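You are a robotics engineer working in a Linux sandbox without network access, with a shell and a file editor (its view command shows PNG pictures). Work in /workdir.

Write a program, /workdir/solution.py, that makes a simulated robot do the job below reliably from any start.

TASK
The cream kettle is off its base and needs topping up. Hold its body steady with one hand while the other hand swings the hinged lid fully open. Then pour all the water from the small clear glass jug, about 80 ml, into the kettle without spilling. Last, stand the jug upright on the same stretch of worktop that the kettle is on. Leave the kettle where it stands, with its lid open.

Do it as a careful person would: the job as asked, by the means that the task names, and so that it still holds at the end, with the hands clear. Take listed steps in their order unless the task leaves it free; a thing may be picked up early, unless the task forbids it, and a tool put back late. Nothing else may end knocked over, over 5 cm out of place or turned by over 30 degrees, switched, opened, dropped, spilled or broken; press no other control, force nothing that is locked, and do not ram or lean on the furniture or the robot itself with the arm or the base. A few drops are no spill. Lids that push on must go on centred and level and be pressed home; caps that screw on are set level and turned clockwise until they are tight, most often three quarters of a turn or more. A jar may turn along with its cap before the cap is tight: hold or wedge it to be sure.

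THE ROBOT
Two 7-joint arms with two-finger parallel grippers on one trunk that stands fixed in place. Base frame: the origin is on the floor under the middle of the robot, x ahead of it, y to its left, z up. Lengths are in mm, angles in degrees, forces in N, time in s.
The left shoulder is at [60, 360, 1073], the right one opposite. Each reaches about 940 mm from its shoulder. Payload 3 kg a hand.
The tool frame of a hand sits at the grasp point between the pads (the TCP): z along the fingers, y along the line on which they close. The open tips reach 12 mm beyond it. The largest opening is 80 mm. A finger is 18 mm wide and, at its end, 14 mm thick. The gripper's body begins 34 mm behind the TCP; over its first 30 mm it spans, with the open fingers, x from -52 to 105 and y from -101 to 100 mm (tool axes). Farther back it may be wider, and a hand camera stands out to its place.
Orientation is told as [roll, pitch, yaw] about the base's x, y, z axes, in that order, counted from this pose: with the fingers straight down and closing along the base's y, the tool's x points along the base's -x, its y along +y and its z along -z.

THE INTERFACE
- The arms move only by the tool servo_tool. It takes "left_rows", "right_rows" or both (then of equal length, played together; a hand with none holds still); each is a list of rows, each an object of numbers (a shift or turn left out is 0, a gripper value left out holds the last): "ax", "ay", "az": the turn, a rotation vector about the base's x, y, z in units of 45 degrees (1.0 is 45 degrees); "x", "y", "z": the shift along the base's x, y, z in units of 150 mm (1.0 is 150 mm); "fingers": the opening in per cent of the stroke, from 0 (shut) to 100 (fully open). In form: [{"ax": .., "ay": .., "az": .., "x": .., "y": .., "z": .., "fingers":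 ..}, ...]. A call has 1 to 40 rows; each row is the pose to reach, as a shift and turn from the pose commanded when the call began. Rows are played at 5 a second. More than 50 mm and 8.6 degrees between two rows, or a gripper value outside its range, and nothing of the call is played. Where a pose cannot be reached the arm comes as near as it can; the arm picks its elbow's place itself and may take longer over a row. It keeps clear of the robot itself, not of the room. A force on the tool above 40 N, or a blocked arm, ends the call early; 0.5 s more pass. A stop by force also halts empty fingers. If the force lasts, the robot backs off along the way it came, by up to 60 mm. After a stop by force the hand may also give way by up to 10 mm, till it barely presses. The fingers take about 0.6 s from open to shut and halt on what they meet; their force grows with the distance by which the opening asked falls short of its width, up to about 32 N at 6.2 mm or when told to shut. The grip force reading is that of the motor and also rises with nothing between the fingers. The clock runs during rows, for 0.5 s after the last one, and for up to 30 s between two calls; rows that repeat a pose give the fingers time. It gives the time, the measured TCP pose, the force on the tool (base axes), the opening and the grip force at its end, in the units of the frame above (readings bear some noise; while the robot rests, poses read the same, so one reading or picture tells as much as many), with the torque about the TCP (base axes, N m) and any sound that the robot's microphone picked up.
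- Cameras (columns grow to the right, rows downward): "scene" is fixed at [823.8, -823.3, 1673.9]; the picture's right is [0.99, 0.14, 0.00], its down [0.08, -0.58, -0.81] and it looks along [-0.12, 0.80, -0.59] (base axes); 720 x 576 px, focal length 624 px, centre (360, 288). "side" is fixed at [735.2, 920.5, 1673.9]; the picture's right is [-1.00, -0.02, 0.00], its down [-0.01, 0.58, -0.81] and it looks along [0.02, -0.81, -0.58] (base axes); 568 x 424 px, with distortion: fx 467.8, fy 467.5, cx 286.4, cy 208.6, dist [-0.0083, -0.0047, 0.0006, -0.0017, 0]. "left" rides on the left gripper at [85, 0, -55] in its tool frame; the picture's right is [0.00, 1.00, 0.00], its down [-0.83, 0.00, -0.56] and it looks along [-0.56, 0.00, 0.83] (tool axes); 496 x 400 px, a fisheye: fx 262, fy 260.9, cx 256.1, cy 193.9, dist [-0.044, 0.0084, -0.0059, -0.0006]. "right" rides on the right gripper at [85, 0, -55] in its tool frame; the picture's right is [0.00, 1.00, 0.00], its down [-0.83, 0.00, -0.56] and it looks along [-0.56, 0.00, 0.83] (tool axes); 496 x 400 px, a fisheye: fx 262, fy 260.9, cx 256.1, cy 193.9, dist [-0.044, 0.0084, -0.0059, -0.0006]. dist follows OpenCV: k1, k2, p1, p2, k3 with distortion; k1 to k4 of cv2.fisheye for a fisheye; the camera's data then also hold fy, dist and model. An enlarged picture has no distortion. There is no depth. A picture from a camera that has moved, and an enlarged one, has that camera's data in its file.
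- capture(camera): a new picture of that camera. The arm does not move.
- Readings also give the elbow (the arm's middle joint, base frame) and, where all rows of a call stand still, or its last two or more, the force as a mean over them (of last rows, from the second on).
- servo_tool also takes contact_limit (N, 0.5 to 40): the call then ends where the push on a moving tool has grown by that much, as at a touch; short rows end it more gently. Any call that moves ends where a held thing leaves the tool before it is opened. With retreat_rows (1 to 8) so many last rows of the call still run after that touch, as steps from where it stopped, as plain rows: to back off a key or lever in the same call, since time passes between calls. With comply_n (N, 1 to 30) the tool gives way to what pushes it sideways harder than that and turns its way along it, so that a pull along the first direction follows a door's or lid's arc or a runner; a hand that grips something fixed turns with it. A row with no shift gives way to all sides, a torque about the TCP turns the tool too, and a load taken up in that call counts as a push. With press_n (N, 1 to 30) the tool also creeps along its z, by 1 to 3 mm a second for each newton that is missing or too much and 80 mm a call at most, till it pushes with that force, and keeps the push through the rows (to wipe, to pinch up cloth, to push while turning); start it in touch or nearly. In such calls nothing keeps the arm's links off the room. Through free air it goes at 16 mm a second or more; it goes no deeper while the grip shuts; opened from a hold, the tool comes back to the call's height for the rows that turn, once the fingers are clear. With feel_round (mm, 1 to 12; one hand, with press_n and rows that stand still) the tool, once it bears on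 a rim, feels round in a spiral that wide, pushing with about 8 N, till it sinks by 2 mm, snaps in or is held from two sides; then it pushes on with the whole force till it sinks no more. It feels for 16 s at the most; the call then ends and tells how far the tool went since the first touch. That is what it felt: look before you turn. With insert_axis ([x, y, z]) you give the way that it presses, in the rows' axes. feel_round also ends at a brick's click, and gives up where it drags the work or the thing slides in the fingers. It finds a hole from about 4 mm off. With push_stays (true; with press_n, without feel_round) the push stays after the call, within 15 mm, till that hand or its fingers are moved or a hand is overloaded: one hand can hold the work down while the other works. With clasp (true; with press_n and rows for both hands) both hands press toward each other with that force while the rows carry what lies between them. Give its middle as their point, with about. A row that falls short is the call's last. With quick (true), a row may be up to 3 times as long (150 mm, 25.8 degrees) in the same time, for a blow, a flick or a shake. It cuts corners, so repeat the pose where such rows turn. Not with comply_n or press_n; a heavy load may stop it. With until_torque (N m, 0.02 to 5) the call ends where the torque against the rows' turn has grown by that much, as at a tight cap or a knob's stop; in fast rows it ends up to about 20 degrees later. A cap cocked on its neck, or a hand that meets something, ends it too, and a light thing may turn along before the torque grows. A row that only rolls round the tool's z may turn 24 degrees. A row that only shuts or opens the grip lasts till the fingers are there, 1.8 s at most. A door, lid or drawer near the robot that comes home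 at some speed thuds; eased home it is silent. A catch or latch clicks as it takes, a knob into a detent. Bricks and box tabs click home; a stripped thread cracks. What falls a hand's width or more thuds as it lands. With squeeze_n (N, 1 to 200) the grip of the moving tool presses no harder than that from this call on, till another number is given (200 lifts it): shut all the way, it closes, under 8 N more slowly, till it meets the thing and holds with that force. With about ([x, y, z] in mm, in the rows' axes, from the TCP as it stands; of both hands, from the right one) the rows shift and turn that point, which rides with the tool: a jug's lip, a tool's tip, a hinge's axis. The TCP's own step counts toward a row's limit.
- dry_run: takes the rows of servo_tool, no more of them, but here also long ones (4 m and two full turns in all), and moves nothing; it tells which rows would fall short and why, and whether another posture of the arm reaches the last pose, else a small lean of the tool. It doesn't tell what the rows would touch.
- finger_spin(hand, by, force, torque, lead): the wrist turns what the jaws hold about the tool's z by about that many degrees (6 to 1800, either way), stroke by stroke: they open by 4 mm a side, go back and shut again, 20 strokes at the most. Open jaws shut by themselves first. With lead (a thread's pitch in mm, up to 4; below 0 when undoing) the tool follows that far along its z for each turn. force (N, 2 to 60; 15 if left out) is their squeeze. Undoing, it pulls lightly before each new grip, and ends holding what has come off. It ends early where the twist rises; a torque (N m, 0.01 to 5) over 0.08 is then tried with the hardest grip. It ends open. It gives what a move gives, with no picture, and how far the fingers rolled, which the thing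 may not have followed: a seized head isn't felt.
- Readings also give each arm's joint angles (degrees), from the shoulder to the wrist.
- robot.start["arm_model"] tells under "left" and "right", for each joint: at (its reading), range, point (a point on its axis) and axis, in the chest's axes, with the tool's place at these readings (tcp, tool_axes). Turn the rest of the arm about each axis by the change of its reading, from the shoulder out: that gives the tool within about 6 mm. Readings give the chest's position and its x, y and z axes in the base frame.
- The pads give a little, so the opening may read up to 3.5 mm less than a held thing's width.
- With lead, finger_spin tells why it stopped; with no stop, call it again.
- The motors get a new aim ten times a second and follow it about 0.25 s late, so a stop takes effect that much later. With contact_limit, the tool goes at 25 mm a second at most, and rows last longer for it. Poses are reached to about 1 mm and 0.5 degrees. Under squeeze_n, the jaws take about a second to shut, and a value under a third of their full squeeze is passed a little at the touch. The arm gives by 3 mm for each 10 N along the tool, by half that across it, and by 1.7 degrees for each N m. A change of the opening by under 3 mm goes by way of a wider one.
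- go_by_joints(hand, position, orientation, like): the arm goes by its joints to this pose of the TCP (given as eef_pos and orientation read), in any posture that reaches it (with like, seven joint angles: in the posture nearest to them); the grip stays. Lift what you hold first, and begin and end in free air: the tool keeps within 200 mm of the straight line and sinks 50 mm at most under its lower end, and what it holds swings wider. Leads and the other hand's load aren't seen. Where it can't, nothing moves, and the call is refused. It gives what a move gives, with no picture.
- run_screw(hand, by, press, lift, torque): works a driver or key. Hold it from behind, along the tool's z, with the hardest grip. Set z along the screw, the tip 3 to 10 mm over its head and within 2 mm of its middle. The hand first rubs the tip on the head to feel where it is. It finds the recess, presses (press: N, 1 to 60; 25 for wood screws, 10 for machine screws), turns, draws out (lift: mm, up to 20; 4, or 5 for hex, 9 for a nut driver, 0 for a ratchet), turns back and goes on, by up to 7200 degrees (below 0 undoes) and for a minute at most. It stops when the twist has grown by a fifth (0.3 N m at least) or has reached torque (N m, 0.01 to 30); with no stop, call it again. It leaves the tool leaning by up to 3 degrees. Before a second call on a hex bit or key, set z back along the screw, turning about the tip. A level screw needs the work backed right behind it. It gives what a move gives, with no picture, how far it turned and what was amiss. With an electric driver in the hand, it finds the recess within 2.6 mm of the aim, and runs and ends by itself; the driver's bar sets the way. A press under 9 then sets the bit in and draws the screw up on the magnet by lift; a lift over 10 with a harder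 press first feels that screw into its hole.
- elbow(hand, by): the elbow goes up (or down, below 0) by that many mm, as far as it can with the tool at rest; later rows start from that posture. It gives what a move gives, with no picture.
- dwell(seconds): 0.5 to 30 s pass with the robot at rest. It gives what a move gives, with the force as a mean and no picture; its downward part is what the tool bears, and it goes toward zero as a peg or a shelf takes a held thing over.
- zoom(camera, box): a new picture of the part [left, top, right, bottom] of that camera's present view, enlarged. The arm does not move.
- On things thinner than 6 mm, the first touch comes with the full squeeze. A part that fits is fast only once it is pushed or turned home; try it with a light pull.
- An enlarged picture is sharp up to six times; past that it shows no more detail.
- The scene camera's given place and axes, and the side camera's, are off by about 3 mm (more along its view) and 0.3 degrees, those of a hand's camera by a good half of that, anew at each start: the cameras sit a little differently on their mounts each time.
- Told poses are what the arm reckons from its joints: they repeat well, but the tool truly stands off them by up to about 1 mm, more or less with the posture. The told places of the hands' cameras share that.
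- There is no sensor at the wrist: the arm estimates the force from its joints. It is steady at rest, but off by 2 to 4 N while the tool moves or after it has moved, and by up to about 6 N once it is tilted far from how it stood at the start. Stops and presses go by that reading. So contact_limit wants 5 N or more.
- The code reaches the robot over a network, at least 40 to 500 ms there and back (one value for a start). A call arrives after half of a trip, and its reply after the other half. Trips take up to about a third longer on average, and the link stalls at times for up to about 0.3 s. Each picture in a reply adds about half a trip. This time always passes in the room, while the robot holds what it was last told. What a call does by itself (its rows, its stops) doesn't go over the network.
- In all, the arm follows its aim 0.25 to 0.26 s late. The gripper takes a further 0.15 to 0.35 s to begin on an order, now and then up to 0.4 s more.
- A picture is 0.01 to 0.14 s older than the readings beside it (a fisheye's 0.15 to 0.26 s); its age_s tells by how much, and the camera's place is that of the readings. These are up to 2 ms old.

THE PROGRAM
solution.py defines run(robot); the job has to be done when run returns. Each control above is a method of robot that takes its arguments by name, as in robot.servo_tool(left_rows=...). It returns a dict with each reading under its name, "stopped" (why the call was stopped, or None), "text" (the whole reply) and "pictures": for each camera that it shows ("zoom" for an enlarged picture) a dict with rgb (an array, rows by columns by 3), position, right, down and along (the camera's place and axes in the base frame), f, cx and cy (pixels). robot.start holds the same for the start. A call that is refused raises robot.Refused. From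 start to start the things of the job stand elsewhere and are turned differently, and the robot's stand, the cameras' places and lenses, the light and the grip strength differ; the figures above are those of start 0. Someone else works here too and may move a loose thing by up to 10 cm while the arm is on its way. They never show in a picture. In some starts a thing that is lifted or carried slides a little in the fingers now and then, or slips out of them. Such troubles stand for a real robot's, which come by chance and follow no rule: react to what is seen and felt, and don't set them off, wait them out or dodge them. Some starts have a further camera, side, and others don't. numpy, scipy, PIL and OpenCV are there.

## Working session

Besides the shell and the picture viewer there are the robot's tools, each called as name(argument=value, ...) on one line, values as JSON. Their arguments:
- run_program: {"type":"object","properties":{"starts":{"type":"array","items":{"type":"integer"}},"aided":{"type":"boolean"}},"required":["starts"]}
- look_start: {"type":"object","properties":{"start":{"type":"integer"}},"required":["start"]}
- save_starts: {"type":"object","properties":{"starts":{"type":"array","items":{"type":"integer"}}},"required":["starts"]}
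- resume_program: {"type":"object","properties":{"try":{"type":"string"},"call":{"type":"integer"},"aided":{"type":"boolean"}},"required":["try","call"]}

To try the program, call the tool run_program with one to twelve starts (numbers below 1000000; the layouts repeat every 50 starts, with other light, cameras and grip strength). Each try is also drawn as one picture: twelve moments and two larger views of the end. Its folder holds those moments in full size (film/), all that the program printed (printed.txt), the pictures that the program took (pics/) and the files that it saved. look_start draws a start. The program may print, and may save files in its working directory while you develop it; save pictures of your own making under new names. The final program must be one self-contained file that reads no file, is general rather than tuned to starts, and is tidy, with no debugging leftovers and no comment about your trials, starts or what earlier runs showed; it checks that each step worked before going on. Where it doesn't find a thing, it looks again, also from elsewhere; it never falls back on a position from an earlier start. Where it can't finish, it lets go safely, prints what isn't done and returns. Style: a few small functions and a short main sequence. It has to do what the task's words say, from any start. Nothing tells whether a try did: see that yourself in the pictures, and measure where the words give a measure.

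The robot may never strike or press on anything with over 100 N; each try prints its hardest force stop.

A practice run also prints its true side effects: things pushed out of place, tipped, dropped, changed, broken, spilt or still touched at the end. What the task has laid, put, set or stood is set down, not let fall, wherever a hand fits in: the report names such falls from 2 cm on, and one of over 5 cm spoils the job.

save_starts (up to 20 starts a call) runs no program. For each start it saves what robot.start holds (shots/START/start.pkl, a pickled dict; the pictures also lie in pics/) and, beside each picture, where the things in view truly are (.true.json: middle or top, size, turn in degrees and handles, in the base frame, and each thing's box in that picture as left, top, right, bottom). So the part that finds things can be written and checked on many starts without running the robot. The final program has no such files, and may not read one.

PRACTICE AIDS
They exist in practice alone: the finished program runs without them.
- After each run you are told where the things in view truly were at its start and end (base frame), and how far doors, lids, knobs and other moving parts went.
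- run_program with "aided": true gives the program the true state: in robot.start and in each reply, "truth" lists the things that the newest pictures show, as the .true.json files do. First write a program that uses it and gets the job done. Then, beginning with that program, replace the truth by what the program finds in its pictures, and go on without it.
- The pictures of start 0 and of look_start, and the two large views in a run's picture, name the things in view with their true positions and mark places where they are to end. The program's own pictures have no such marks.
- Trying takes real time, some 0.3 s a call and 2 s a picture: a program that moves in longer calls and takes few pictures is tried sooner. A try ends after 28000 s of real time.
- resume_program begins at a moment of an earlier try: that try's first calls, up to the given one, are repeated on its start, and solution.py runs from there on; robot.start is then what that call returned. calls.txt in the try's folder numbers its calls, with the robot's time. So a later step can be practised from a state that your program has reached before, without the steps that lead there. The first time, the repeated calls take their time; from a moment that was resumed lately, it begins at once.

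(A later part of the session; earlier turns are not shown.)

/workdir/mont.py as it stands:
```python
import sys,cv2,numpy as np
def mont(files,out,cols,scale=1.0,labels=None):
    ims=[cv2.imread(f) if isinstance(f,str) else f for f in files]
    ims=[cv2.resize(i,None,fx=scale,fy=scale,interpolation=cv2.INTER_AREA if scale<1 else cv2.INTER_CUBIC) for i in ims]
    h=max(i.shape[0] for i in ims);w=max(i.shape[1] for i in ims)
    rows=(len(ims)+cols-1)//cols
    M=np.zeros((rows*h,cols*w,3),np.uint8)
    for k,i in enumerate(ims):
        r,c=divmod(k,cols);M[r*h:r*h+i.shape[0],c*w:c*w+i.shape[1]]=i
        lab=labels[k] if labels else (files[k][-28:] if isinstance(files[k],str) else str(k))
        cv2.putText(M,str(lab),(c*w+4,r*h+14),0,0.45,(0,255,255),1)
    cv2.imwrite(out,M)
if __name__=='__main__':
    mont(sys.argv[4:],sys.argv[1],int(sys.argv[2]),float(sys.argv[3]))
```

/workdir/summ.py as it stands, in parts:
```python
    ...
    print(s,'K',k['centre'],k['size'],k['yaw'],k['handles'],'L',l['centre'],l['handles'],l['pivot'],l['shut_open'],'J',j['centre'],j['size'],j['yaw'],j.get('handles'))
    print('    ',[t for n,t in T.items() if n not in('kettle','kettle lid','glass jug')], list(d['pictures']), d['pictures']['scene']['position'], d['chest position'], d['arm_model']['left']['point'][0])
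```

View /workdir/v/m1.png

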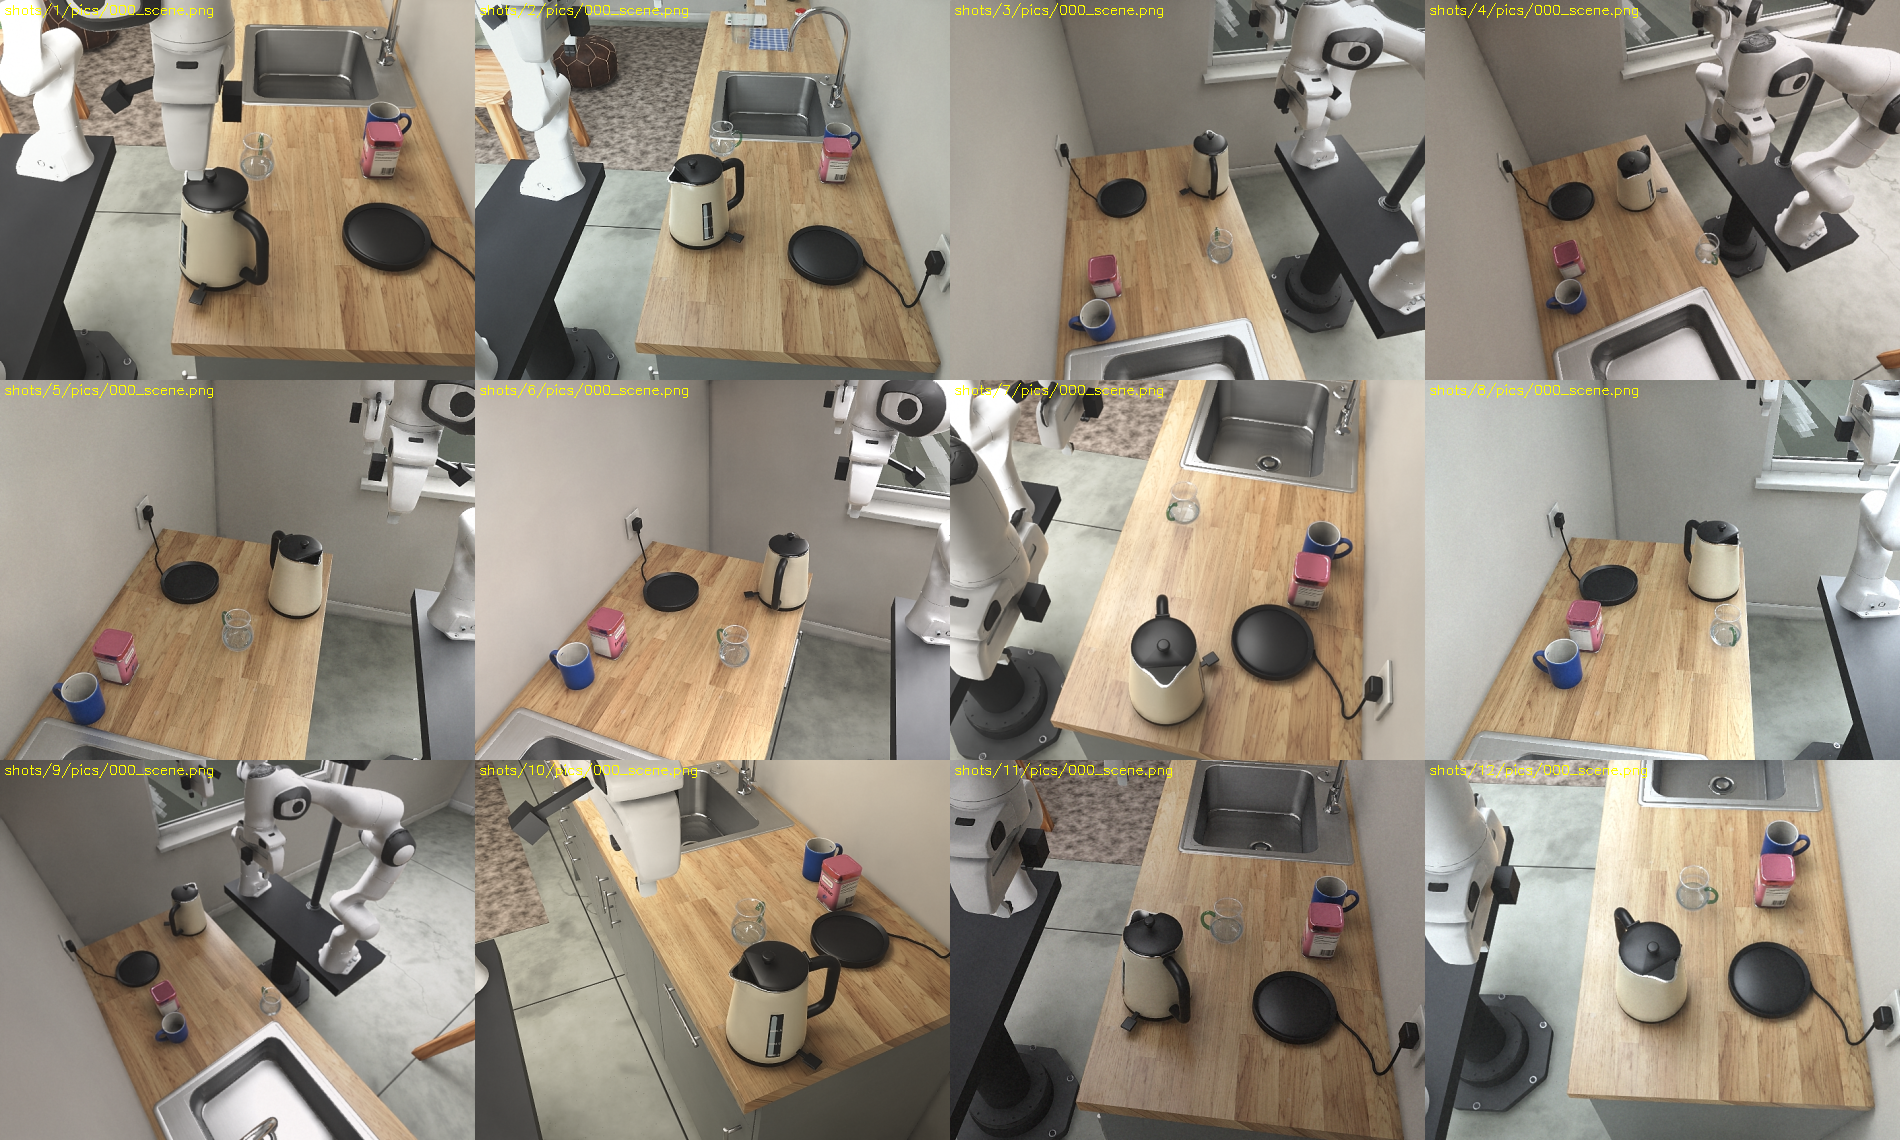

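```bash
cd /workdir; python3 mont.py v/m1.png 4 0.8 $(for i in 19 24 29; do for c in scene side left right; do echo shots/$i/pics/000_$c.png; done; done); python3 - <<'E'
import pickle
for s in range(0,30,2):
    d=pickle.load(open(f'/workdir/shots/{s}/start.pkl','rb'))
    print(s,d['left_eef_pos'],d['right_eef_pos'],d['left_orientation'],[(c,p['rgb'].shape[:2],round(p['f']),p.get('model')) for c,p in d['pictures'].items()], d['pictures']['side']['position'])
E
```

```text
0 [423.1, 238.1, 1350.9] [459.9, -154.4, 1366.3] [0.0, 0.0, 0.0] [('scene', (576, 720), 624, None), ('right', (400, 496), 262, 'fisheye'), ('left', (400, 496), 262, 'fisheye'), ('side', (424, 568), 468, 'radial')] [ 735.2  920.5 1673.9]
2 [464.0, 305.7, 1408.7] [375.9, -164.5, 1441.4] [-0.2, 0.2, 0.0] [('scene', (576, 720), 683, None), ('right', (400, 496), 262, 'fisheye'), ('left', (400, 496), 262, 'fisheye'), ('side', (424, 568), 415, 'radial')] [ 732.1  906.6 1744. ]
4 [456.6, 326.8, 1349.5] [327.6, -74.3, 1444.1] [0.0, 0.0, 0.0] [('scene', (576, 720), 479, None), ('right', (400, 496), 262, 'fisheye'), ('left', (400, 496), 262, 'fisheye'), ('side', (424, 568), 481, 'radial')] [ 788.7 -670.9 1921.4]
6 [403.4, 76.4, 1385.6] [482.0, -341.2, 1412.4] [0.0, 0.0, 0.0] [('scene', (576, 720), 616, None), ('right', (400, 496), 262, 'fisheye'), ('left', (400, 496), 262, 'fisheye'), ('side', (424, 568), 569, 'radial')] [ 277.8 1377.7 2326.8]
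8 [330.9, 56.2, 1421.1] [477.5, -341.1, 1410.4] [0.0, 0.0, 0.0] [('scene', (576, 720), 639, None), ('right', (400, 496), 262, 'fisheye'), ('left', (400, 496), 262, 'fisheye'), ('side', (424, 568), 518, 'radial')] [ 436.8 -862.7 1744.2]
10 [407.0, 52.7, 1363.8] [400.1, -274.1, 1412.8] [0.0, 0.0, 0.0] [('scene', (576, 720), 747, None), ('right', (400, 496), 262, 'fisheye'), ('left', (400, 496), 262, 'fisheye'), ('side', (424, 568), 569, 'radial')] [ 986.5 1349.6 2346.1]
12 [455.4, 167.2, 1365.4] [431.6, -221.2, 1385.2] [0.0, 0.0, 0.0] [('scene', (576, 720), 791, None), ('right', (400, 496), 262, 'fisheye'), ('left', (400, 496), 262, 'fisheye'), ('side', (424, 568), 397, 'radial')] [ 777.7  647.3 1977.5]
14 [409.7, 23.8, 1362.8] [456.5, -374.3, 1382.0] [0.0, 0.0, 0.0] [('scene', (576, 720), 670, None), ('right', (400, 496), 262, 'fisheye'), ('left', (400, 496), 262, 'fisheye'), ('side', (424, 568), 569, 'radial')] [ 752.9 1159.7 1881.7]
16 [407.5, 47.8, 1349.8] [423.7, -314.6, 1363.0] [0.0, 0.0, 0.0] [('scene', (576, 720), 635, None), ('right', (400, 496), 262, 'fisheye'), ('left', (400, 496), 262, 'fisheye'), ('side', (424, 568), 404, 'radial')] [ 822.6  858.5 1779.2]
18 [534.0, 260.6, 1373.9] [465.5, -136.5, 1390.3] [0.0, 0.0, 0.0] [('scene', (576, 720), 490, None), ('right', (400, 496), 262, 'fisheye'), ('left', (400, 496), 262, 'fisheye'), ('side', (424, 568), 493, 'radial')] [ 741.7 -671.7 1973.5]
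20 [401.8, 272.0, 1430.6] [482.2, -58.6, 1347.1] [0.0, 0.0, 0.0] [('scene', (576, 720), 658, None), ('right', (400, 496), 262, 'fisheye'), ('left', (400, 496), 262, 'fisheye'), ('side', (424, 568), 430, 'radial')] [ 910.5 -702.6 1763. ]
22 [387.0, 136.9, 1412.9] [443.8, -196.1, 1405.7] [0.0, 0.0, 0.0] [('scene', (576, 720), 633, None), ('right', (400, 496), 262, 'fisheye'), ('left', (400, 496), 262, 'fisheye'), ('side', (424, 568), 418, 'radial')] [ 705.5  726.1 1921.6]
24 [489.7, 264.3, 1378.8] [393.4, -116.8, 1419.7] [0.0, 0.0, 0.0] [('scene', (576, 720), 606, None), ('right', (400, 496), 262, 'fisheye'), ('left', (400, 496), 262, 'fisheye'), ('side', (424, 568), 468, 'radial')] [ 705.2  727.8 1884.1]
26 [400.9, 88.8, 1386.8] [439.7, -205.0, 1391.4] [-0.1, 0.0, 0.0] [('scene', (576, 720), 500, None), ('right', (400, 496), 262, 'fisheye'), ('left', (400, 496), 262, 'fisheye'), ('side', (424, 568), 525, 'radial')] [ 895.7 -649.3 1868.4]
28 [331.9, 51.2, 1420.9] [464.3, -347.3, 1359.0] [0.0, 0.0, 0.0] [('scene', (576, 720), 791, None), ('right', (400, 496), 262, 'fisheye'), ('left', (400, 496), 262, 'fisheye'), ('side', (424, 568), 337, 'radial')] [ 941.4  643.8 1996.7]
```

View /workdir/v/m1.png

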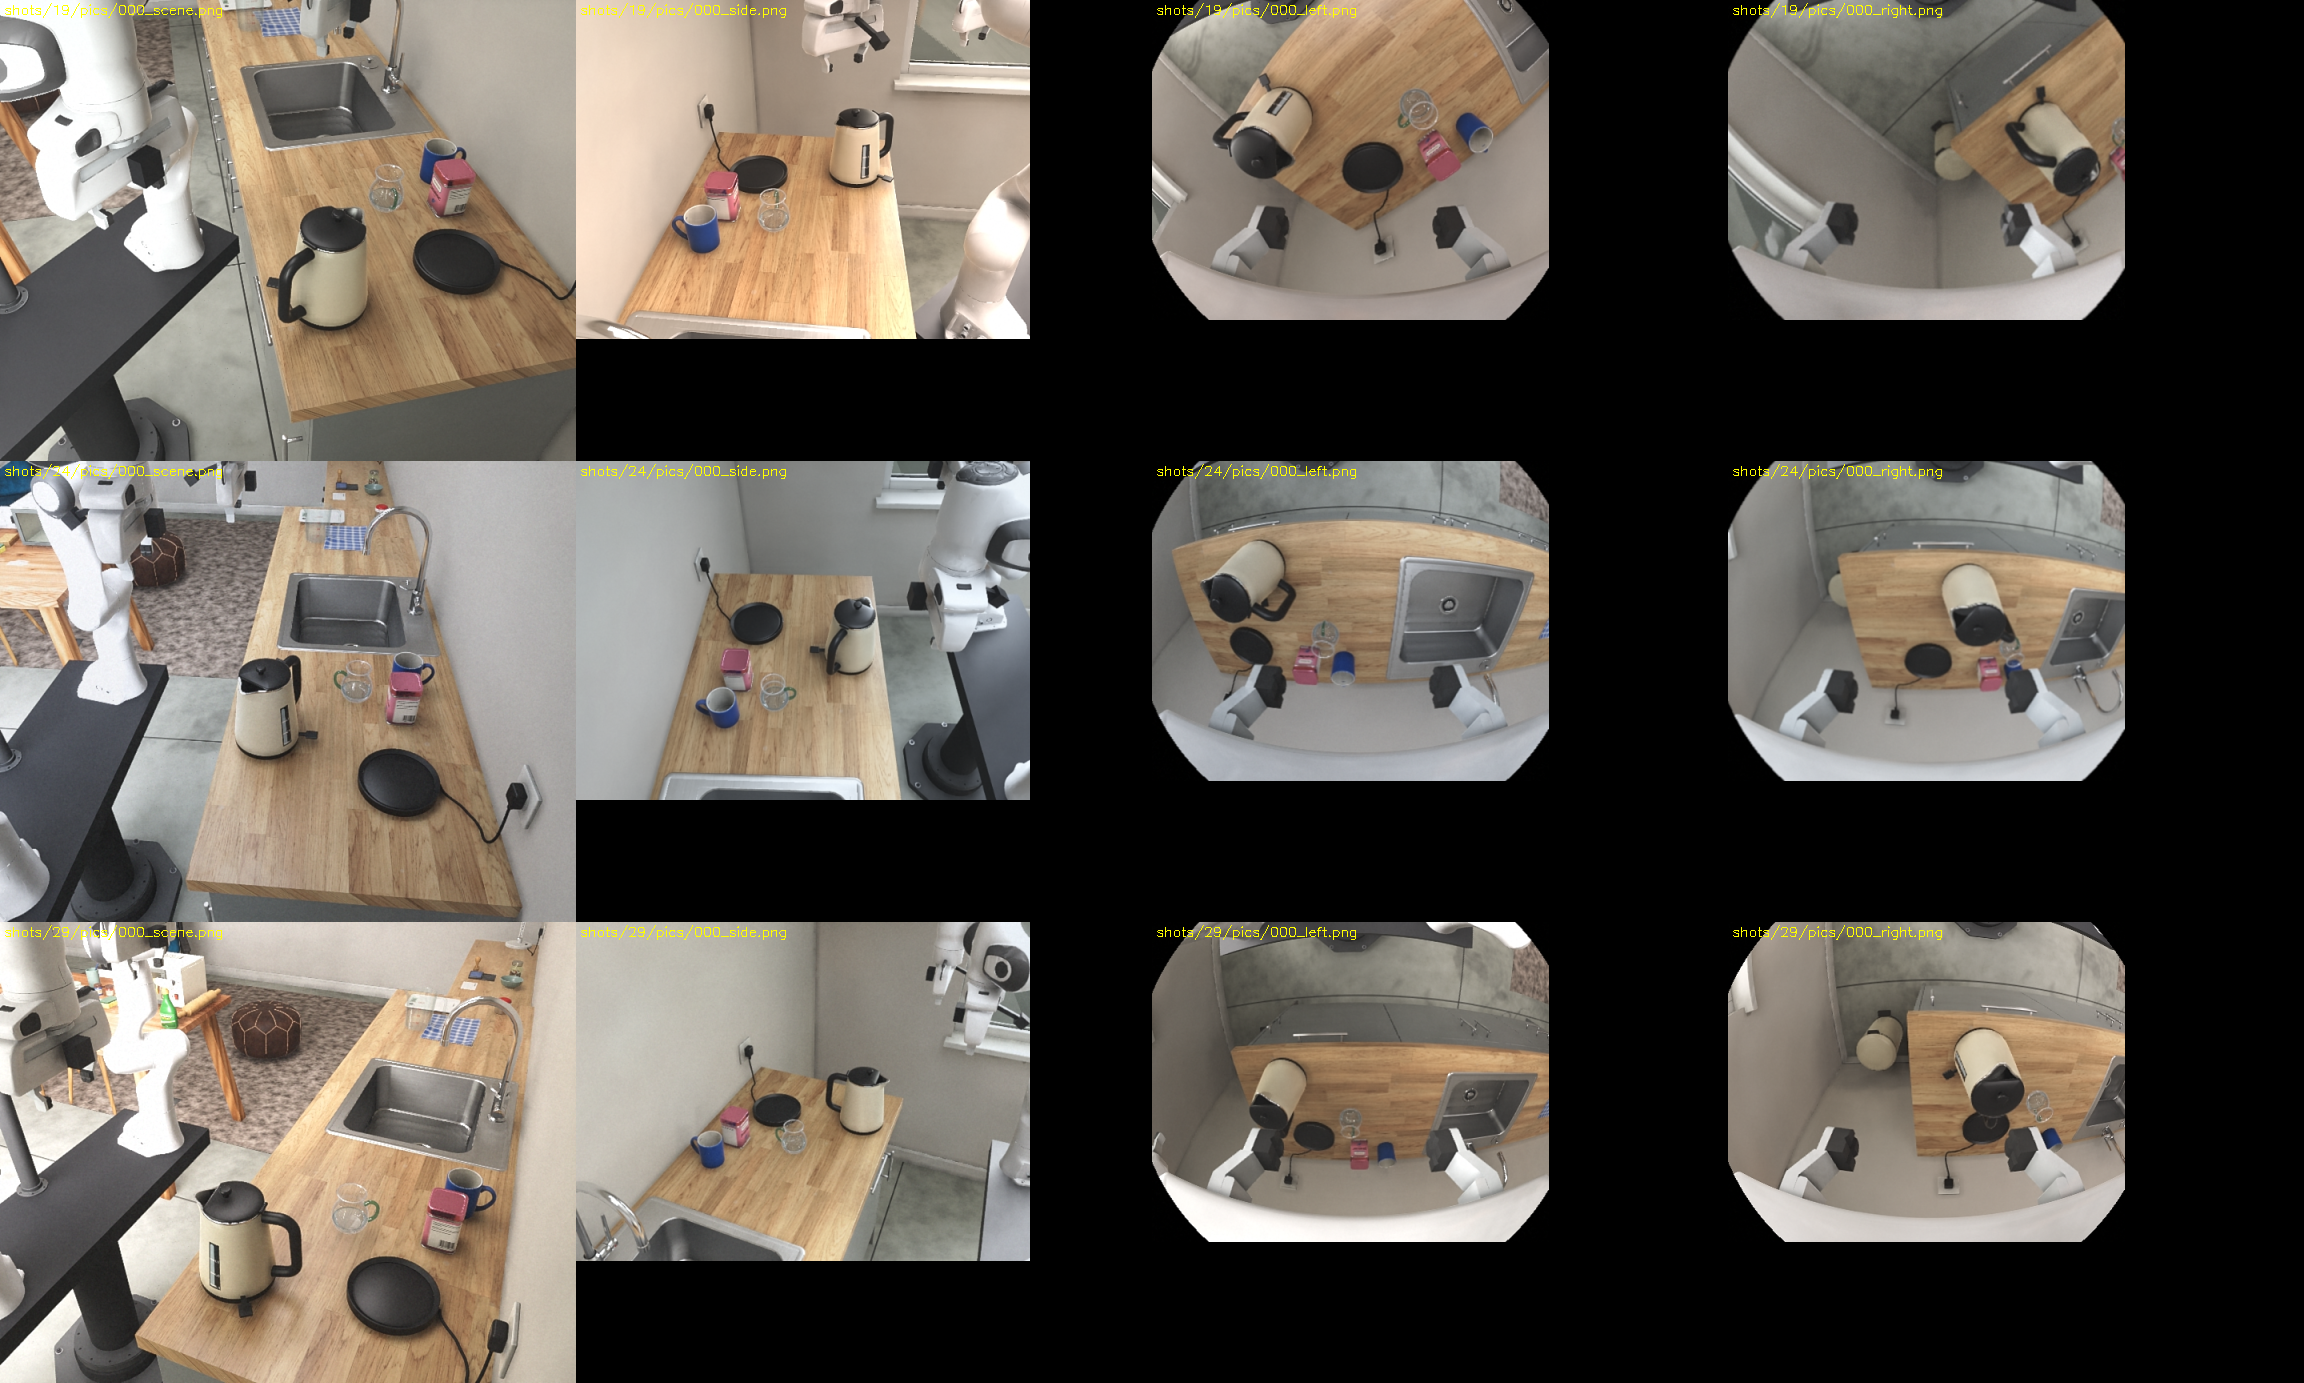

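```bash
cd /workdir; cat > solution.py <<'E'
import pickle, numpy as np, time, os, sys
def run(robot):
    s=robot.start
    print(os.getcwd(), sys.version, os.cpu_count(), dir(robot))
    print(s['truth'])
    T={t['name']:t for t in (s['truth']['things'] if isinstance(s['truth'],dict) else s['truth'])}
    out=[]
    for cam in ('scene','side'):
        p=s['pictures'][cam]
        for n,half in (('kettle',150),('glass jug',80),('left',170),('right',170)):
            c=np.array(T[n]['centre']) if n in T else np.array(s[n+'_eef_pos'])+[0,0,90]
            d=c-p['position']; z=d@p['along']
            u=p['cx']+p['f']*(d@p['right'])/z; v=p['cy']+p['f']*(d@p['down'])/z; h=half*p['f']/z
            try:
                r=robot.zoom(camera=cam,box=[int(u-h),int(v-h),int(u+h),int(v+h)])
                print(cam,n,{k:(x if k!='rgb' else x.shape) for k,x in r['pictures']['zoom'].items()}, r['text'][:200])
            except robot.Refused as e: print('refused',cam,n,e)
    t=time.process_time(); a=np.random.rand(300,300)
    for i in range(200000): pass
    print(time.process_time()-t)
    r=robot.servo_tool(left_rows=[{'z':0.1}]); print(r['text'], r['pictures'].keys())
    r=robot.dry_run(left_rows=[{'z':0.1},{'x':5}]); print(r)
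E
```

```text
(no output)
```

run_program(starts=[29,10], aided=true)

```text
start 29: the program ran to its end; ended at 2 s after 10 calls; force stops 0; side effects: none; picture: runs/003_start29/film.png
truly, at the start (base frame, mm): kettle middle [670.0, -193.0, 1008.0], turned 4.0 degrees; kettle lid middle [642.0, -194.0, 1109.0], turned to -0.0 degrees (shut 0.0, open 82.0); glass jug middle [819.0, 33.0, 960.0], turned 10.0 degrees; right sink unit worktop top [838.0, -22.0, 910.0], turned -90.0 degrees
truly, at the end (base frame, mm): kettle middle [670.0, -193.0, 1008.0], turned 4.0 degrees; kettle lid middle [642.0, -194.0, 1109.0], turned to -0.0 degrees (shut 0.0, open 82.0); glass jug middle [819.0, 33.0, 960.0], turned 10.0 degrees; right sink unit worktop top [838.0, -22.0, 910.0], turned -90.0 degrees
truly, parts that move: kettle lid turns from 0 (shut) to 82 (open) degrees: -0 at the start, -0 to -0 on the way, -0 at the end
ray([ 342.1, 1084.1, 1952.5]), 'right': array([-0.9263, -0.3768,  0.    ]), 'down': array([-0.2141,  0.5265, -0.8228]), 'along': array([ 0.31  , -0.7622, -0.5683]), 'f': 2253.8, 'cx': 37.4, 'cy': 165.4, 'age_s': 0.053, 'rgb': (421, 568, 3)} 3.96 times; it has an f, cx and cy of its own
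side glass jug {'position': array([ 342.1, 1084.1, 1952.5]), 'right': array([-0.9263, -0.3768,  0.    ]), 'down': array([-0.2141,  0.5265, -0.8228]), 'along': array([ 0.31  , -0.7622, -0.5683]), 'f': 3985.9, 'cx': 405.6, 'cy': -213.0, 'age_s': 0.049, 'rgb': (421, 568, 3)} 7.01 times; it has an f, cx and cy of its own
refused side left 601 is not a number from 0 to 568
refused side right -13 is not a number from 0 to 424
0.017191160999999983
t: 1.6
left_eef_pos: [331.1, 54.4, 1451.7]
left_orientation: [0.0, -0.1, 0.0]
left_force: [1.0, 0.9, -0.8]
left_wrist_torque: [-0.12, 0.0, -0.08]
left_finger_gap: 79.9
left_finger_force: 0.0
left_joint angles: [40.9, -10.1, 6.0, 70.7, 1.2, 119.3, 47.4]
left_elbow: [73.0, 337.0, 1397.8]
right_eef_pos: [452.1, -334.1, 1379.2]
right_orientation: [0.0, 0.1, -0.1]
right_force: [-0.3, 1.0, -1.2]
right_wrist_torque: [-0.11, -0.03, -0.06]
right_finger_gap: 79.9
right_finger_force: 0.0
right_joint angles: [0.0, -21.5, 2.6, 94.8, 1.0, 106.7, 2.8]
right_elbow: [21.0, -355.9, 1397.0]
left joints allow a turn about the tool's z of: [260.0, -70.0]
chest position: [-0.3, -0.1, 1073.0]
chest axes: [[1.0, 0.0, 0.0001], [0.0, 1.0, -0.0001], [-0.0001, 0.0001, 1.0]] dict_keys([])
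{'stopped': None, 'text': 'left hand would fall short: row 2 (row 2: the arm is stretched; short by 641.0 mm and 0.0 degrees; no clear posture reaches the last pose from here)', 'left hand would fall short': 'row 2 (row 2: the arm is stretched; short by 641.0 mm and 0.0 degrees; no clear posture reaches the last pose from here)', 'truth': [{'name': 'kettle', 'centre': [670.0, -193.0, 1008.0], 'size': [219.0, 156.0, 196.0], 'yaw': 4.0, 'tilt': 0, 'foot_top_z': [910.0, 1106.0], 'handles': [[764.0, -185.0, 1023.0]]}, {'name': 'kettle lid', 'centre': [642.0, -194.0, 1109.0], 'handles': [[626.0, -196.0, 1132.0]], 'moves': 'turns', 'axis': [-0.08, 1.0, 0.0], 'pivot': [700.0, -190.0, 1109.0], 'now': -0.0, 'shut_open': [0.0, 82.0]}, {'name': 'glass jug', 'centre': [819.0, 33.0, 960.0], 'size': [108.0, 85.0, 100.0], 'yaw': 10.0, 'tilt': 0, 'foot_top_z': [910.0, 1010.0]}, {'name': 'right sink unit worktop', 'top': [838.0, -22.0, 910.0], 'size': [747.0, 596.0], 'yaw': -90.0}], 'pictures': {}}

start 10: the program ran to its end; ended at 2 s after 10 calls; force stops 0; side effects: none; picture: runs/003_start10/film.png
truly, at the start (base frame, mm): kettle middle [666.0, -238.0, 1008.0], turned -9.0 degrees; kettle lid middle [638.0, -233.0, 1109.0], turned to -0.0 degrees (shut 0.0, open 82.0); glass jug middle [744.0, 30.0, 960.0], turned 28.0 degrees; right sink unit worktop top [838.0, 27.0, 910.0], turned -90.0 degrees
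truly, at the end (base frame, mm): kettle middle [666.0, -238.0, 1008.0], turned -9.0 degrees; kettle lid middle [638.0, -233.0, 1109.0], turned to -0.0 degrees (shut 0.0, open 82.0); glass jug middle [744.0, 30.0, 960.0], turned 28.0 degrees; right sink unit worktop top [838.0, 27.0, 910.0], turned -90.0 degrees
truly, parts that move: kettle lid turns from 0 (shut) to 82 (open) degrees: -0 at the start, -0 to -0 on the way, -0 at the end
9 times; it has an f, cx and cy of its own
side glass jug {'position': array([ 986.5, 1349.6, 2346.1]), 'right': array([-0.9828,  0.1849,  0.    ]), 'down': array([ 0.1267,  0.6734, -0.7284]), 'along': array([-0.1347, -0.7158, -0.6852]), 'f': 5087.0, 'cx': 300.5, 'cy': -21.5, 'age_s': 0.046, 'rgb': (421, 568, 3)} 8.94 times; it has an f, cx and cy of its own
side left {'position': array([ 986.5, 1349.6, 2346.1]), 'right': array([-0.9828,  0.1849,  0.    ]), 'down': array([ 0.1267,  0.6734, -0.7284]), 'along': array([-0.1347, -0.7158, -0.6852]), 'f': 1986.2, 'cx': -121.2, 'cy': 577.2, 'age_s': 0.04, 'rgb': (421, 568, 3)} 3.49 times; it has an f, cx and cy of its own
refused side right -17 is not a number from 0 to 424
0.012697576999999988
t: 2.0
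left_eef_pos: [406.6, 52.9, 1379.1]
left_orientation: [0.0, 0.0, 0.0]
left_force: [1.0, -1.7, 0.6]
left_wrist_torque: [0.19, 0.05, -0.08]
left_finger_gap: 79.9
left_finger_force: 0.1
left_joint angles: [32.6, -9.4, 7.6, 82.9, 1.3, 106.4, 40.4]
left_elbow: [78.0, 335.0, 1398.2]
right_eef_pos: [400.1, -274.1, 1412.8]
right_orientation: [0.0, 0.0, 0.0]
right_force: [-0.2, 0.1, -0.2]
right_wrist_torque: [-0.07, -0.09, -0.02]
right_finger_gap: 79.9
right_finger_force: 0.0
right_joint angles: [4.4, -25.2, 6.0, 92.0, 2.8, 113.0, 11.0]
right_elbow: [-1.0, -355.9, 1394.1]
left joints allow a turn about the tool's z of: [250.0, -80.0]
chest position: [-0.1, -0.1, 1072.9]
chest axes: [[1.0, 0.0, 0.0], [0.0, 1.0, 0.0], [0.0, 0.0, 1.0]] dict_keys([])
{'stopped': None, 'text': 'left hand would fall short: row 2 (row 2: the arm is stretched; short by 604.0 mm and 0.0 degrees; no clear posture reaches the last pose from here)', 'left hand would fall short': 'row 2 (row 2: the arm is stretched; short by 604.0 mm and 0.0 degrees; no clear posture reaches the last pose from here)', 'truth': [{'name': 'kettle', 'centre': [666.0, -238.0, 1008.0], 'size': [219.0, 156.0, 196.0], 'yaw': -9.0, 'tilt': 0, 'foot_top_z': [910.0, 1106.0], 'handles': [[758.0, -253.0, 1023.0]]}, {'name': 'kettle lid', 'centre': [638.0, -233.0, 1109.0], 'handles': [[622.0, -231.0, 1132.0]], 'moves': 'turns', 'axis': [0.16, 0.99, 0.0], 'pivot': [696.0, -243.0, 1109.0], 'now': -0.0, 'shut_open': [0.0, 82.0]}, {'name': 'glass jug', 'centre': [744.0, 30.0, 960.0], 'size': [108.0, 85.0, 100.0], 'yaw': 28.0, 'tilt': 0, 'foot_top_z': [910.0, 1010.0]}, {'name': 'right sink unit worktop', 'top': [838.0, 27.0, 910.0], 'size': [747.0, 596.0], 'yaw': -90.0}], 'pictures': {}}
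```

```bash
cd /workdir; ls -R runs/003_start29; head -c 900 runs/003_start29/printed.txt; cat runs/003_start29/calls.txt; ls runs/003_start10/pics; python3 mont.py v/m1.png 3 0.9 $(ls runs/003_start29/pics/*zoom*.png | head -3)  $(ls runs/003_start10/pics/*zoom*.png | head -3)
```

```text
runs/003_start29:
calls.txt
film
film.png
pics
printed.txt
solution.py

runs/003_start29/film:
00_0s.png
01_0s.png
02_0s.png
03_0s.png
04_0s.png
05_0s.png
06_2s.png
07_2s.png
08_2s.png
09_2s.png
10_2s.png
11_2s.png

runs/003_start29/pics:
000_left.json
000_left.png
000_right.json
000_right.png
000_scene.json
000_scene.png
000_side.json
000_side.png
001_zoom.json
001_zoom.png
002_zoom.json
002_zoom.png
003_zoom.json
003_zoom.png
004_zoom.json
004_zoom.png
/workdir/runs/003_start29 3.13.15 (main, Aug  5 2026, 12:25:43) [GCC 15.3.0] 2 ['Refused', '__class__', '__delattr__', '__dict__', '__dir__', '__doc__', '__eq__', '__firstlineno__', '__format__', '__ge__', '__getattr__', '__getattribute__', '__getstate__', '__gt__', '__hash__', '__init__', '__init_subclass__', '__le__', '__lt__', '__module__', '__ne__', '__new__', '__reduce__', '__reduce_ex__', '__repr__', '__setattr__', '__sizeof__', '__static_attributes__', '__str__', '__subclasshook__', '__weakref__', '_answer', '_n', 'start']
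[{'name': 'kettle', 'centre': [670.0, -193.0, 1008.0], 'size': [219.0, 156.0, 196.0], 'yaw': 4.0, 'tilt': 0, 'foot_top_z': [910.0, 1106.0], 'handles': [[764.0, -185.0, 1023.0]]}, {'name': 'kettle lid', 'centre': [642.0, -194.0, 1109.0], 'handles': [[626.0, -196.0, 1132.0]], 'moves': 'turns', 'axis': [-0.08, 1.0, 0.0], 'pivot': [700.0, -190.0, 1109.0], 'now': -0.1 0.1 s zoom
2 0.2 s zoom
3 0.5 s zoom
4 0.6 s zoom
5 1.6 s servo_tool
6 1.6 s dry_run
000_left.json
000_left.png
000_right.json
000_right.png
000_scene.json
000_scene.png
000_side.json
000_side.png
001_zoom.json
001_zoom.png
002_zoom.json
002_zoom.png
003_zoom.json
003_zoom.png
004_zoom.json
004_zoom.png
005_zoom.json
005_zoom.png
```

View /workdir/v/m1.png

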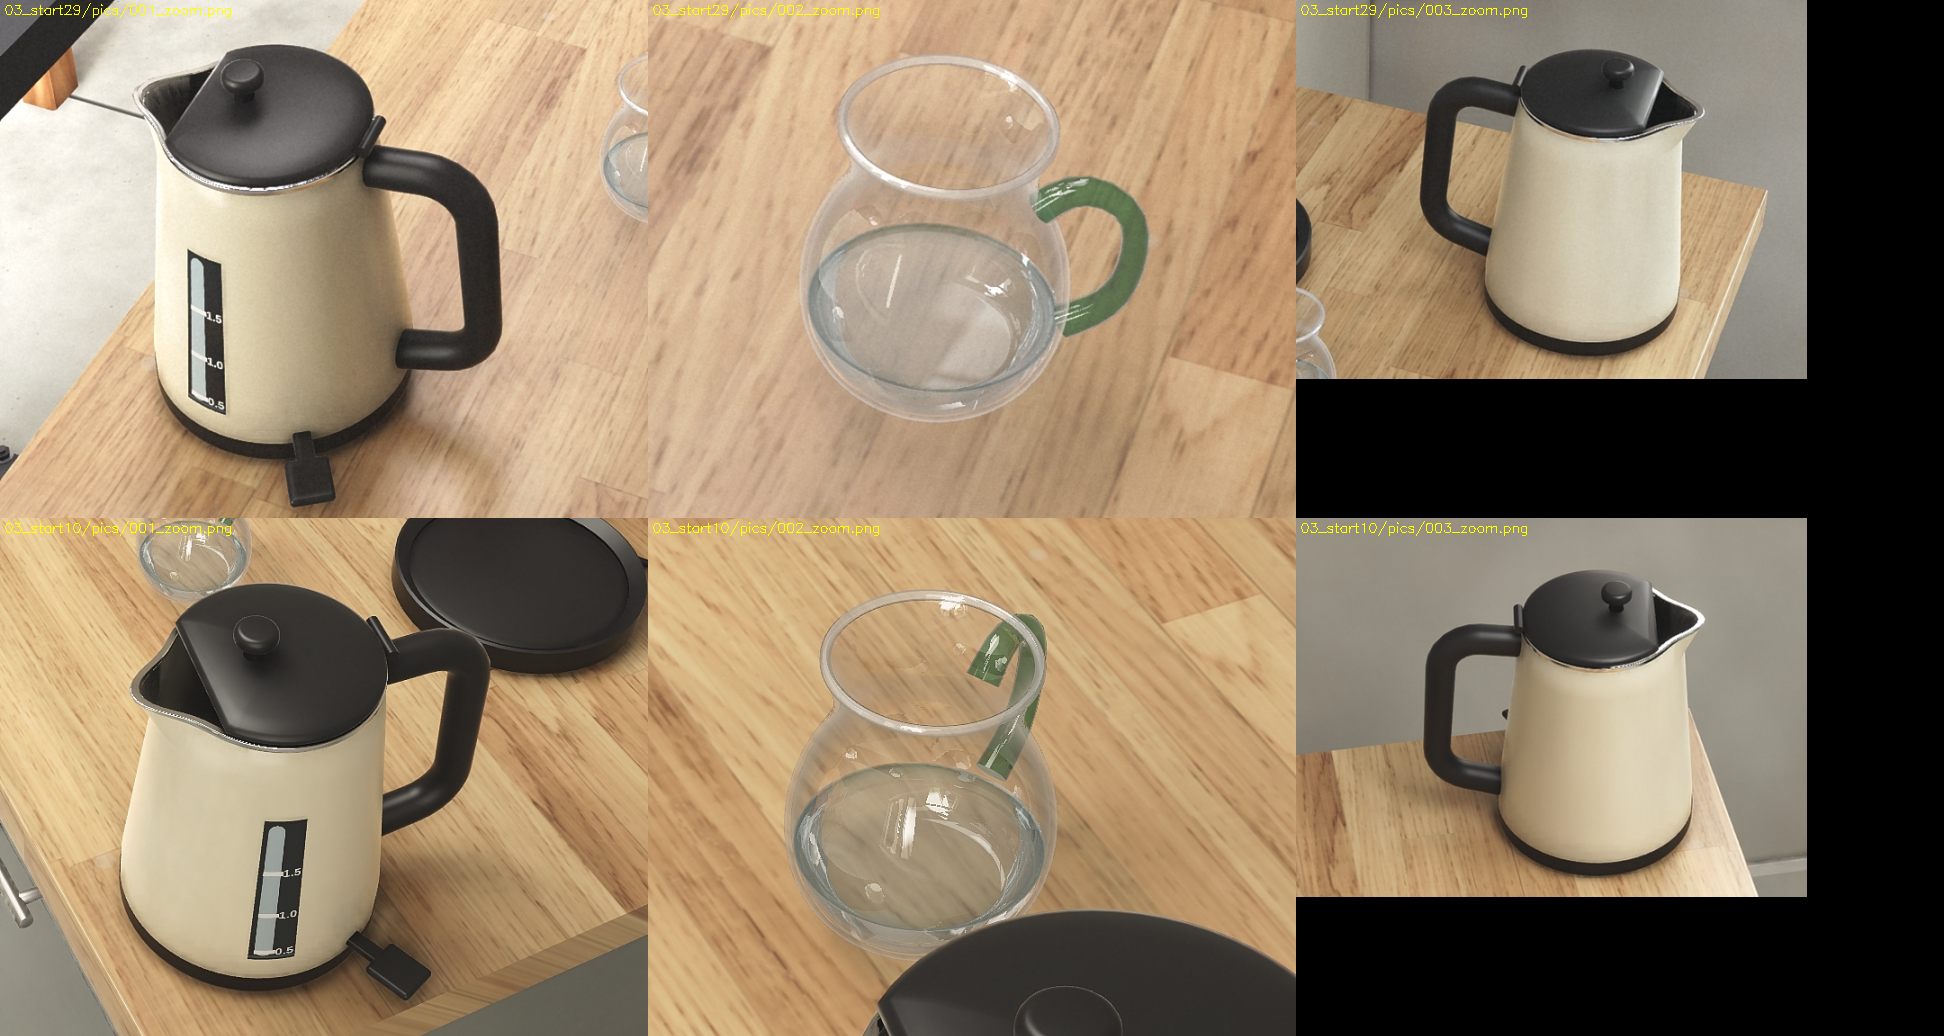

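```bash
cd /workdir; cat > lib.py <<'E'
import numpy as np, cv2, json, pickle
from scipy.spatial.transform import Rotation as Rot
DOWN=np.diag([-1.,1,-1]); UP=np.array([0,0,1.])
def unit(v): v=np.asarray(v,float); return v/np.linalg.norm(v,axis=-1,keepdims=True)
def rot(axis,deg): return Rot.from_rotvec(unit(axis)*np.radians(deg)).as_matrix()
def pose(R=np.eye(3),p=(0,0,0)):
    T=np.eye(4);T[:3,:3]=R;T[:3,3]=p;return T
def frame(z,x,p):
    z=unit(z);y=unit(np.cross(z,x));return pose(np.c_[np.cross(y,z),y,z],p)
def about(p,axis,deg):
    R=rot(axis,deg);return pose(R,np.asarray(p)-R@p)
def read_pose(s,h): return pose(Rot.from_euler('xyz',s[h+'_orientation'],degrees=True).as_matrix()@DOWN,s[h+'_eef_pos'])
def rpy(T): return Rot.from_matrix(T[:3,:3]@DOWN).as_euler('xyz',degrees=True).tolist()
def project(p,X):
    d=np.asarray(X,float)-p['position']
    x,y,z=d@p['right'],d@p['down'],d@p['along']
    m=p.get('model')
    if m=='fisheye':
        r=np.hypot(x,y)+1e-9;t=np.arctan2(r,z);k=p['dist']
        s=t*(1+k[0]*t**2+k[1]*t**4+k[2]*t**6+k[3]*t**8)/r;x,y=x*s,y*s
    else:
        x,y=x/z,y/z
        if m:
            k1,k2,p1,p2,k3=p['dist'];r=x*x+y*y;s=1+k1*r+k2*r*r+k3*r**3
            x,y=x*s+2*p1*x*y+p2*(r+2*x*x),y*s+p1*(r+2*y*y)+2*p2*x*y
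    return np.stack([p['cx']+p['f']*x,p['cy']+p.get('fy',p['f'])*y],-1)
def ray(p,u,v): return unit(np.array(p['along'])+np.array(p['right'])*(u-p['cx'])/p['f']+np.array(p['down'])*(v-p['cy'])/p.get('fy',p['f']))
def load(f):
    p=json.load(open(f.replace('.png','.json')))
    for k in('position','right','down','along'):p[k]=np.array(p[k])
    p['rgb']=cv2.imread(f)[...,::-1].copy();return p
class Kin:
    def __init__(s,start,h):
        m=start['arm_model'][h];C=np.array(start['chest axes']).T;c=np.array(start['chest position'])
        s.at=np.radians(m['at']);s.lo,s.hi=np.radians(m['range']).T
        s.pt=np.array(m['point'])@C.T+c;s.ax=unit(np.array(m['axis'])@C.T)
        s.tool=pose(C@Rot.from_matrix(np.array(m['tool_axes']).T).as_matrix(),C@m['tcp']+c)
        s.K=np.cross(np.eye(3),s.ax[:,None])
    def links(s,q):
        d=(q-s.at)[...,None,None]
        R=np.eye(3)+np.sin(d)*s.K+(1-np.cos(d))*(s.K@s.K)
        T=np.zeros(R.shape[:-2]+(4,4));T[...,:3,:3]=R;T[...,3,3]=1
        T[...,:3,3]=s.pt-(R@s.pt[...,None])[...,0]
        for i in range(1,7):T[...,i,:,:]=T[...,i-1,:,:]@T[...,i,:,:]
        return T
    def fk(s,q):
        T=s.links(q);R=T[...,:3,:3]
        return T[...,6,:,:]@s.tool,(R@s.pt[...,None])[...,0]+T[...,:3,3],(R@s.ax[...,None])[...,0]
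    def ik(s,goal,q,iters=40,centre=0.0,margin=0.0):
        q=q.copy();mid=(s.lo+s.hi)/2;half=(s.hi-s.lo)/2
        for it in range(iters+1):
            T,P,A=s.fk(q)
            e=np.concatenate([(goal[...,:3,3]-T[:,:3,3])/300,Rot.from_matrix(goal[...,:3,:3]@T[:,:3,:3].swapaxes(1,2)).as_rotvec()],1)
            n=np.linalg.norm(e,axis=1)
            if it==iters:return q,n*300
            e*=np.minimum(1,0.5/(n+1e-9))[:,None]
            J=np.concatenate([np.cross(A,T[:,None,:3,3]-P)/300,A],2).swapaxes(1,2)
            g=-centre*((q-mid)/half)**5*(it<iters-2)
            q=np.clip(q+g+(J.swapaxes(1,2)@np.linalg.solve(J@J.swapaxes(1,2)+1e-3*np.eye(6),e[...,None]-J@g[...,None]))[...,0],s.lo+margin,s.hi-margin)
class Bot:
    def __init__(s,robot):
        s.r=robot;s.s=robot.start;s.cmd={h:read_pose(s.s,h) for h in('left','right')}
        st=s.s if 'arm_model' in s.s else pickle.load(open('/workdir/shots/0/start.pkl','rb'))
        s.kin={h:Kin(st,h) for h in s.cmd}; s.cams=dict(s.s['pictures'])
    def q(s,h): return np.radians(s.s[h+'_joint angles'])
    def say(s,h,tag=''):
        r=s.s;print(tag,'t',r['t'],h,r[h+'_eef_pos'],'F',r[h+'_force'],'M',r[h+'_wrist_torque'],'gap',r[h+'_finger_gap'],r[h+'_finger_force'],'q',r[h+'_joint angles'],r['stopped'] or '',{k:v for k,v in r.items() if 'sound' in k or 'hear' in k} or '')
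    def rows(s,h,poses,mm=30,deg=7):
        cur=s.cmd[h];out=[]
        for T in poses:
            rv=Rot.from_matrix(T[:3,:3]@cur[:3,:3].T).as_rotvec();dp=T[:3,3]-cur[:3,3]
            n=int(max(1,np.ceil(max(np.linalg.norm(dp)/mm,np.degrees(np.linalg.norm(rv))/deg)-1e-6)))
            out+=[pose(Rot.from_rotvec(rv*k/n).as_matrix()@cur[:3,:3],cur[:3,3]+dp*k/n) for k in range(1,n+1)];cur=T
        return out
    def row(s,h,T):
        c=s.cmd[h]
        return dict(zip(('x','y','z','ax','ay','az'),map(float,np.r_[(T[:3,3]-c[:3,3])/150,Rot.from_matrix(T[:3,:3]@c[:3,:3].T).as_rotvec(degrees=True)/45])))
    def move(s,h,poses,mm=30,deg=7,fingers=None,**kw):
        if isinstance(poses,np.ndarray) and poses.ndim==2:poses=[poses]
        P=s.rows(h,poses,mm,deg)
        for i in range(0,len(P),40):
            rows=[s.row(h,T) for T in P[i:i+40]]
            if fingers is not None:
                for r in rows:r['fingers']=fingers/0.8
            s.s=s.r.servo_tool(**{h+'_rows':rows},**kw)
            if s.s['stopped']:
                s.cmd[h]=read_pose(s.s,h);return False
            s.cmd[h]=P[i:i+40][-1]
        return True
    def grip(s,h,gap,**kw): return s.move(h,[s.cmd[h]]*3,fingers=gap,**kw)
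    def joints(s,h,T,like=None):
        kw={} if like is None else {'like':np.degrees(like).tolist()}
        s.s=s.r.go_by_joints(hand=h,position=T[:3,3].tolist(),orientation=rpy(T),**kw);s.cmd[h]=T if not s.s['stopped'] else read_pose(s.s,h)
    def cap(s,cam):
        r=s.r.capture(camera=cam);s.cams[cam]=r['pictures'][cam];s.truth={t['name']:t for t in r.get('truth',[])};return s.cams[cam]
    def zoom(s,cam,c,half):
        p=s.cams[cam] if cam in('scene','side') and cam in s.cams else s.cap(cam)
        u,v=project(p,c);h=half*p['f']/np.linalg.norm(np.array(c)-p['position']);H,W=p['rgb'].shape[:2]
        r=s.r.zoom(camera=cam,box=[int(max(0,u-h)),int(max(0,v-h)),int(min(W,u+h)),int(min(H,v+h))]);s.truth={t['name']:t for t in r.get('truth',[])}
        return r['pictures']['zoom']
CAM=pose(np.array([[0,1,0],[-0.8272,0,-0.5619],[-0.5619,0,0.8272]]).T,[85,0,-55])
def look_pose(eye,target,up):
    z=unit(np.array(target,float)-eye);x=unit(np.cross(z,up))
    return pose(np.c_[x,np.cross(z,x),z],eye)@np.linalg.inv(CAM)
def kettle_truth(T):
    l=T['kettle lid'];k=T['kettle'];a=np.radians(k['yaw']);d=np.array([np.cos(a),np.sin(a),0])
    c=(np.array(l['pivot'])-58*d+np.array(k['centre'])-28*d+np.array(k['handles'][0])-122*d)/3
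    return pose(rot(UP,k['yaw']),[c[0],c[1],910])
def jug_truth(T):
    j=T['glass jug'];a=np.radians(j['yaw']);c=np.array(j['centre'])-11.5*np.array([np.cos(a),np.sin(a),0])
    return pose(rot(UP,j['yaw']),[c[0],c[1],910])
E
cat > solution.py <<'E'
import sys; sys.path.insert(0,'/workdir')
from lib import *
def run(robot):
    b=Bot(robot);T={t['name']:t for t in robot.start['truth']}
    K=kettle_truth(T);J=jug_truth(T)
    sc=b.cams['scene']
    h='left'
    c=np.array([640,130,1180.]);v=unit(c-sc['position'])
    z=unit(-UP-(-UP@v)*v)
    for x in(np.cross(v,z),v,-v):
        P=frame(z,x,c+90*z)
        try: b.joints(h,P);b.say(h)
        except robot.Refused as e: print(e); continue
        print('fk err',b.kin[h].fk(b.q(h))[0][:3,3]-b.s[h+'_eef_pos'])
        b.zoom('scene',c,170); pickle.dump(b.s,open(f'st{robot._n if False else len(__import__("glob").glob("st*.pkl"))}.pkl','wb'))
    j=J[:3,3]+[0,0,60]
    for az,el,d in((100,25,230),(100,8,230),(190,10,230),(190,80,250)):
        eye=j+d*rot(UP,az)@[np.cos(np.radians(el)),0,np.sin(np.radians(el))]
        P=look_pose(eye,j+[0,0,0],UP)
        if el<30: P=frame(rot(UP,az)@[-1,0,-0.9],-UP,[0,0,0]); P[:3,3]=eye-P[:3,:3]@CAM[:3,3]
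        up=pose(p=[0,0,230])
        try: b.joints(h,up@P);b.say(h)
        except robot.Refused as e: print(e); continue
        print(P.round(1))
        b.move(h,P);b.say(h)
        b.zoom(h,j,80)
        b.move(h,up@P)
E
```

```text
(no output)
```

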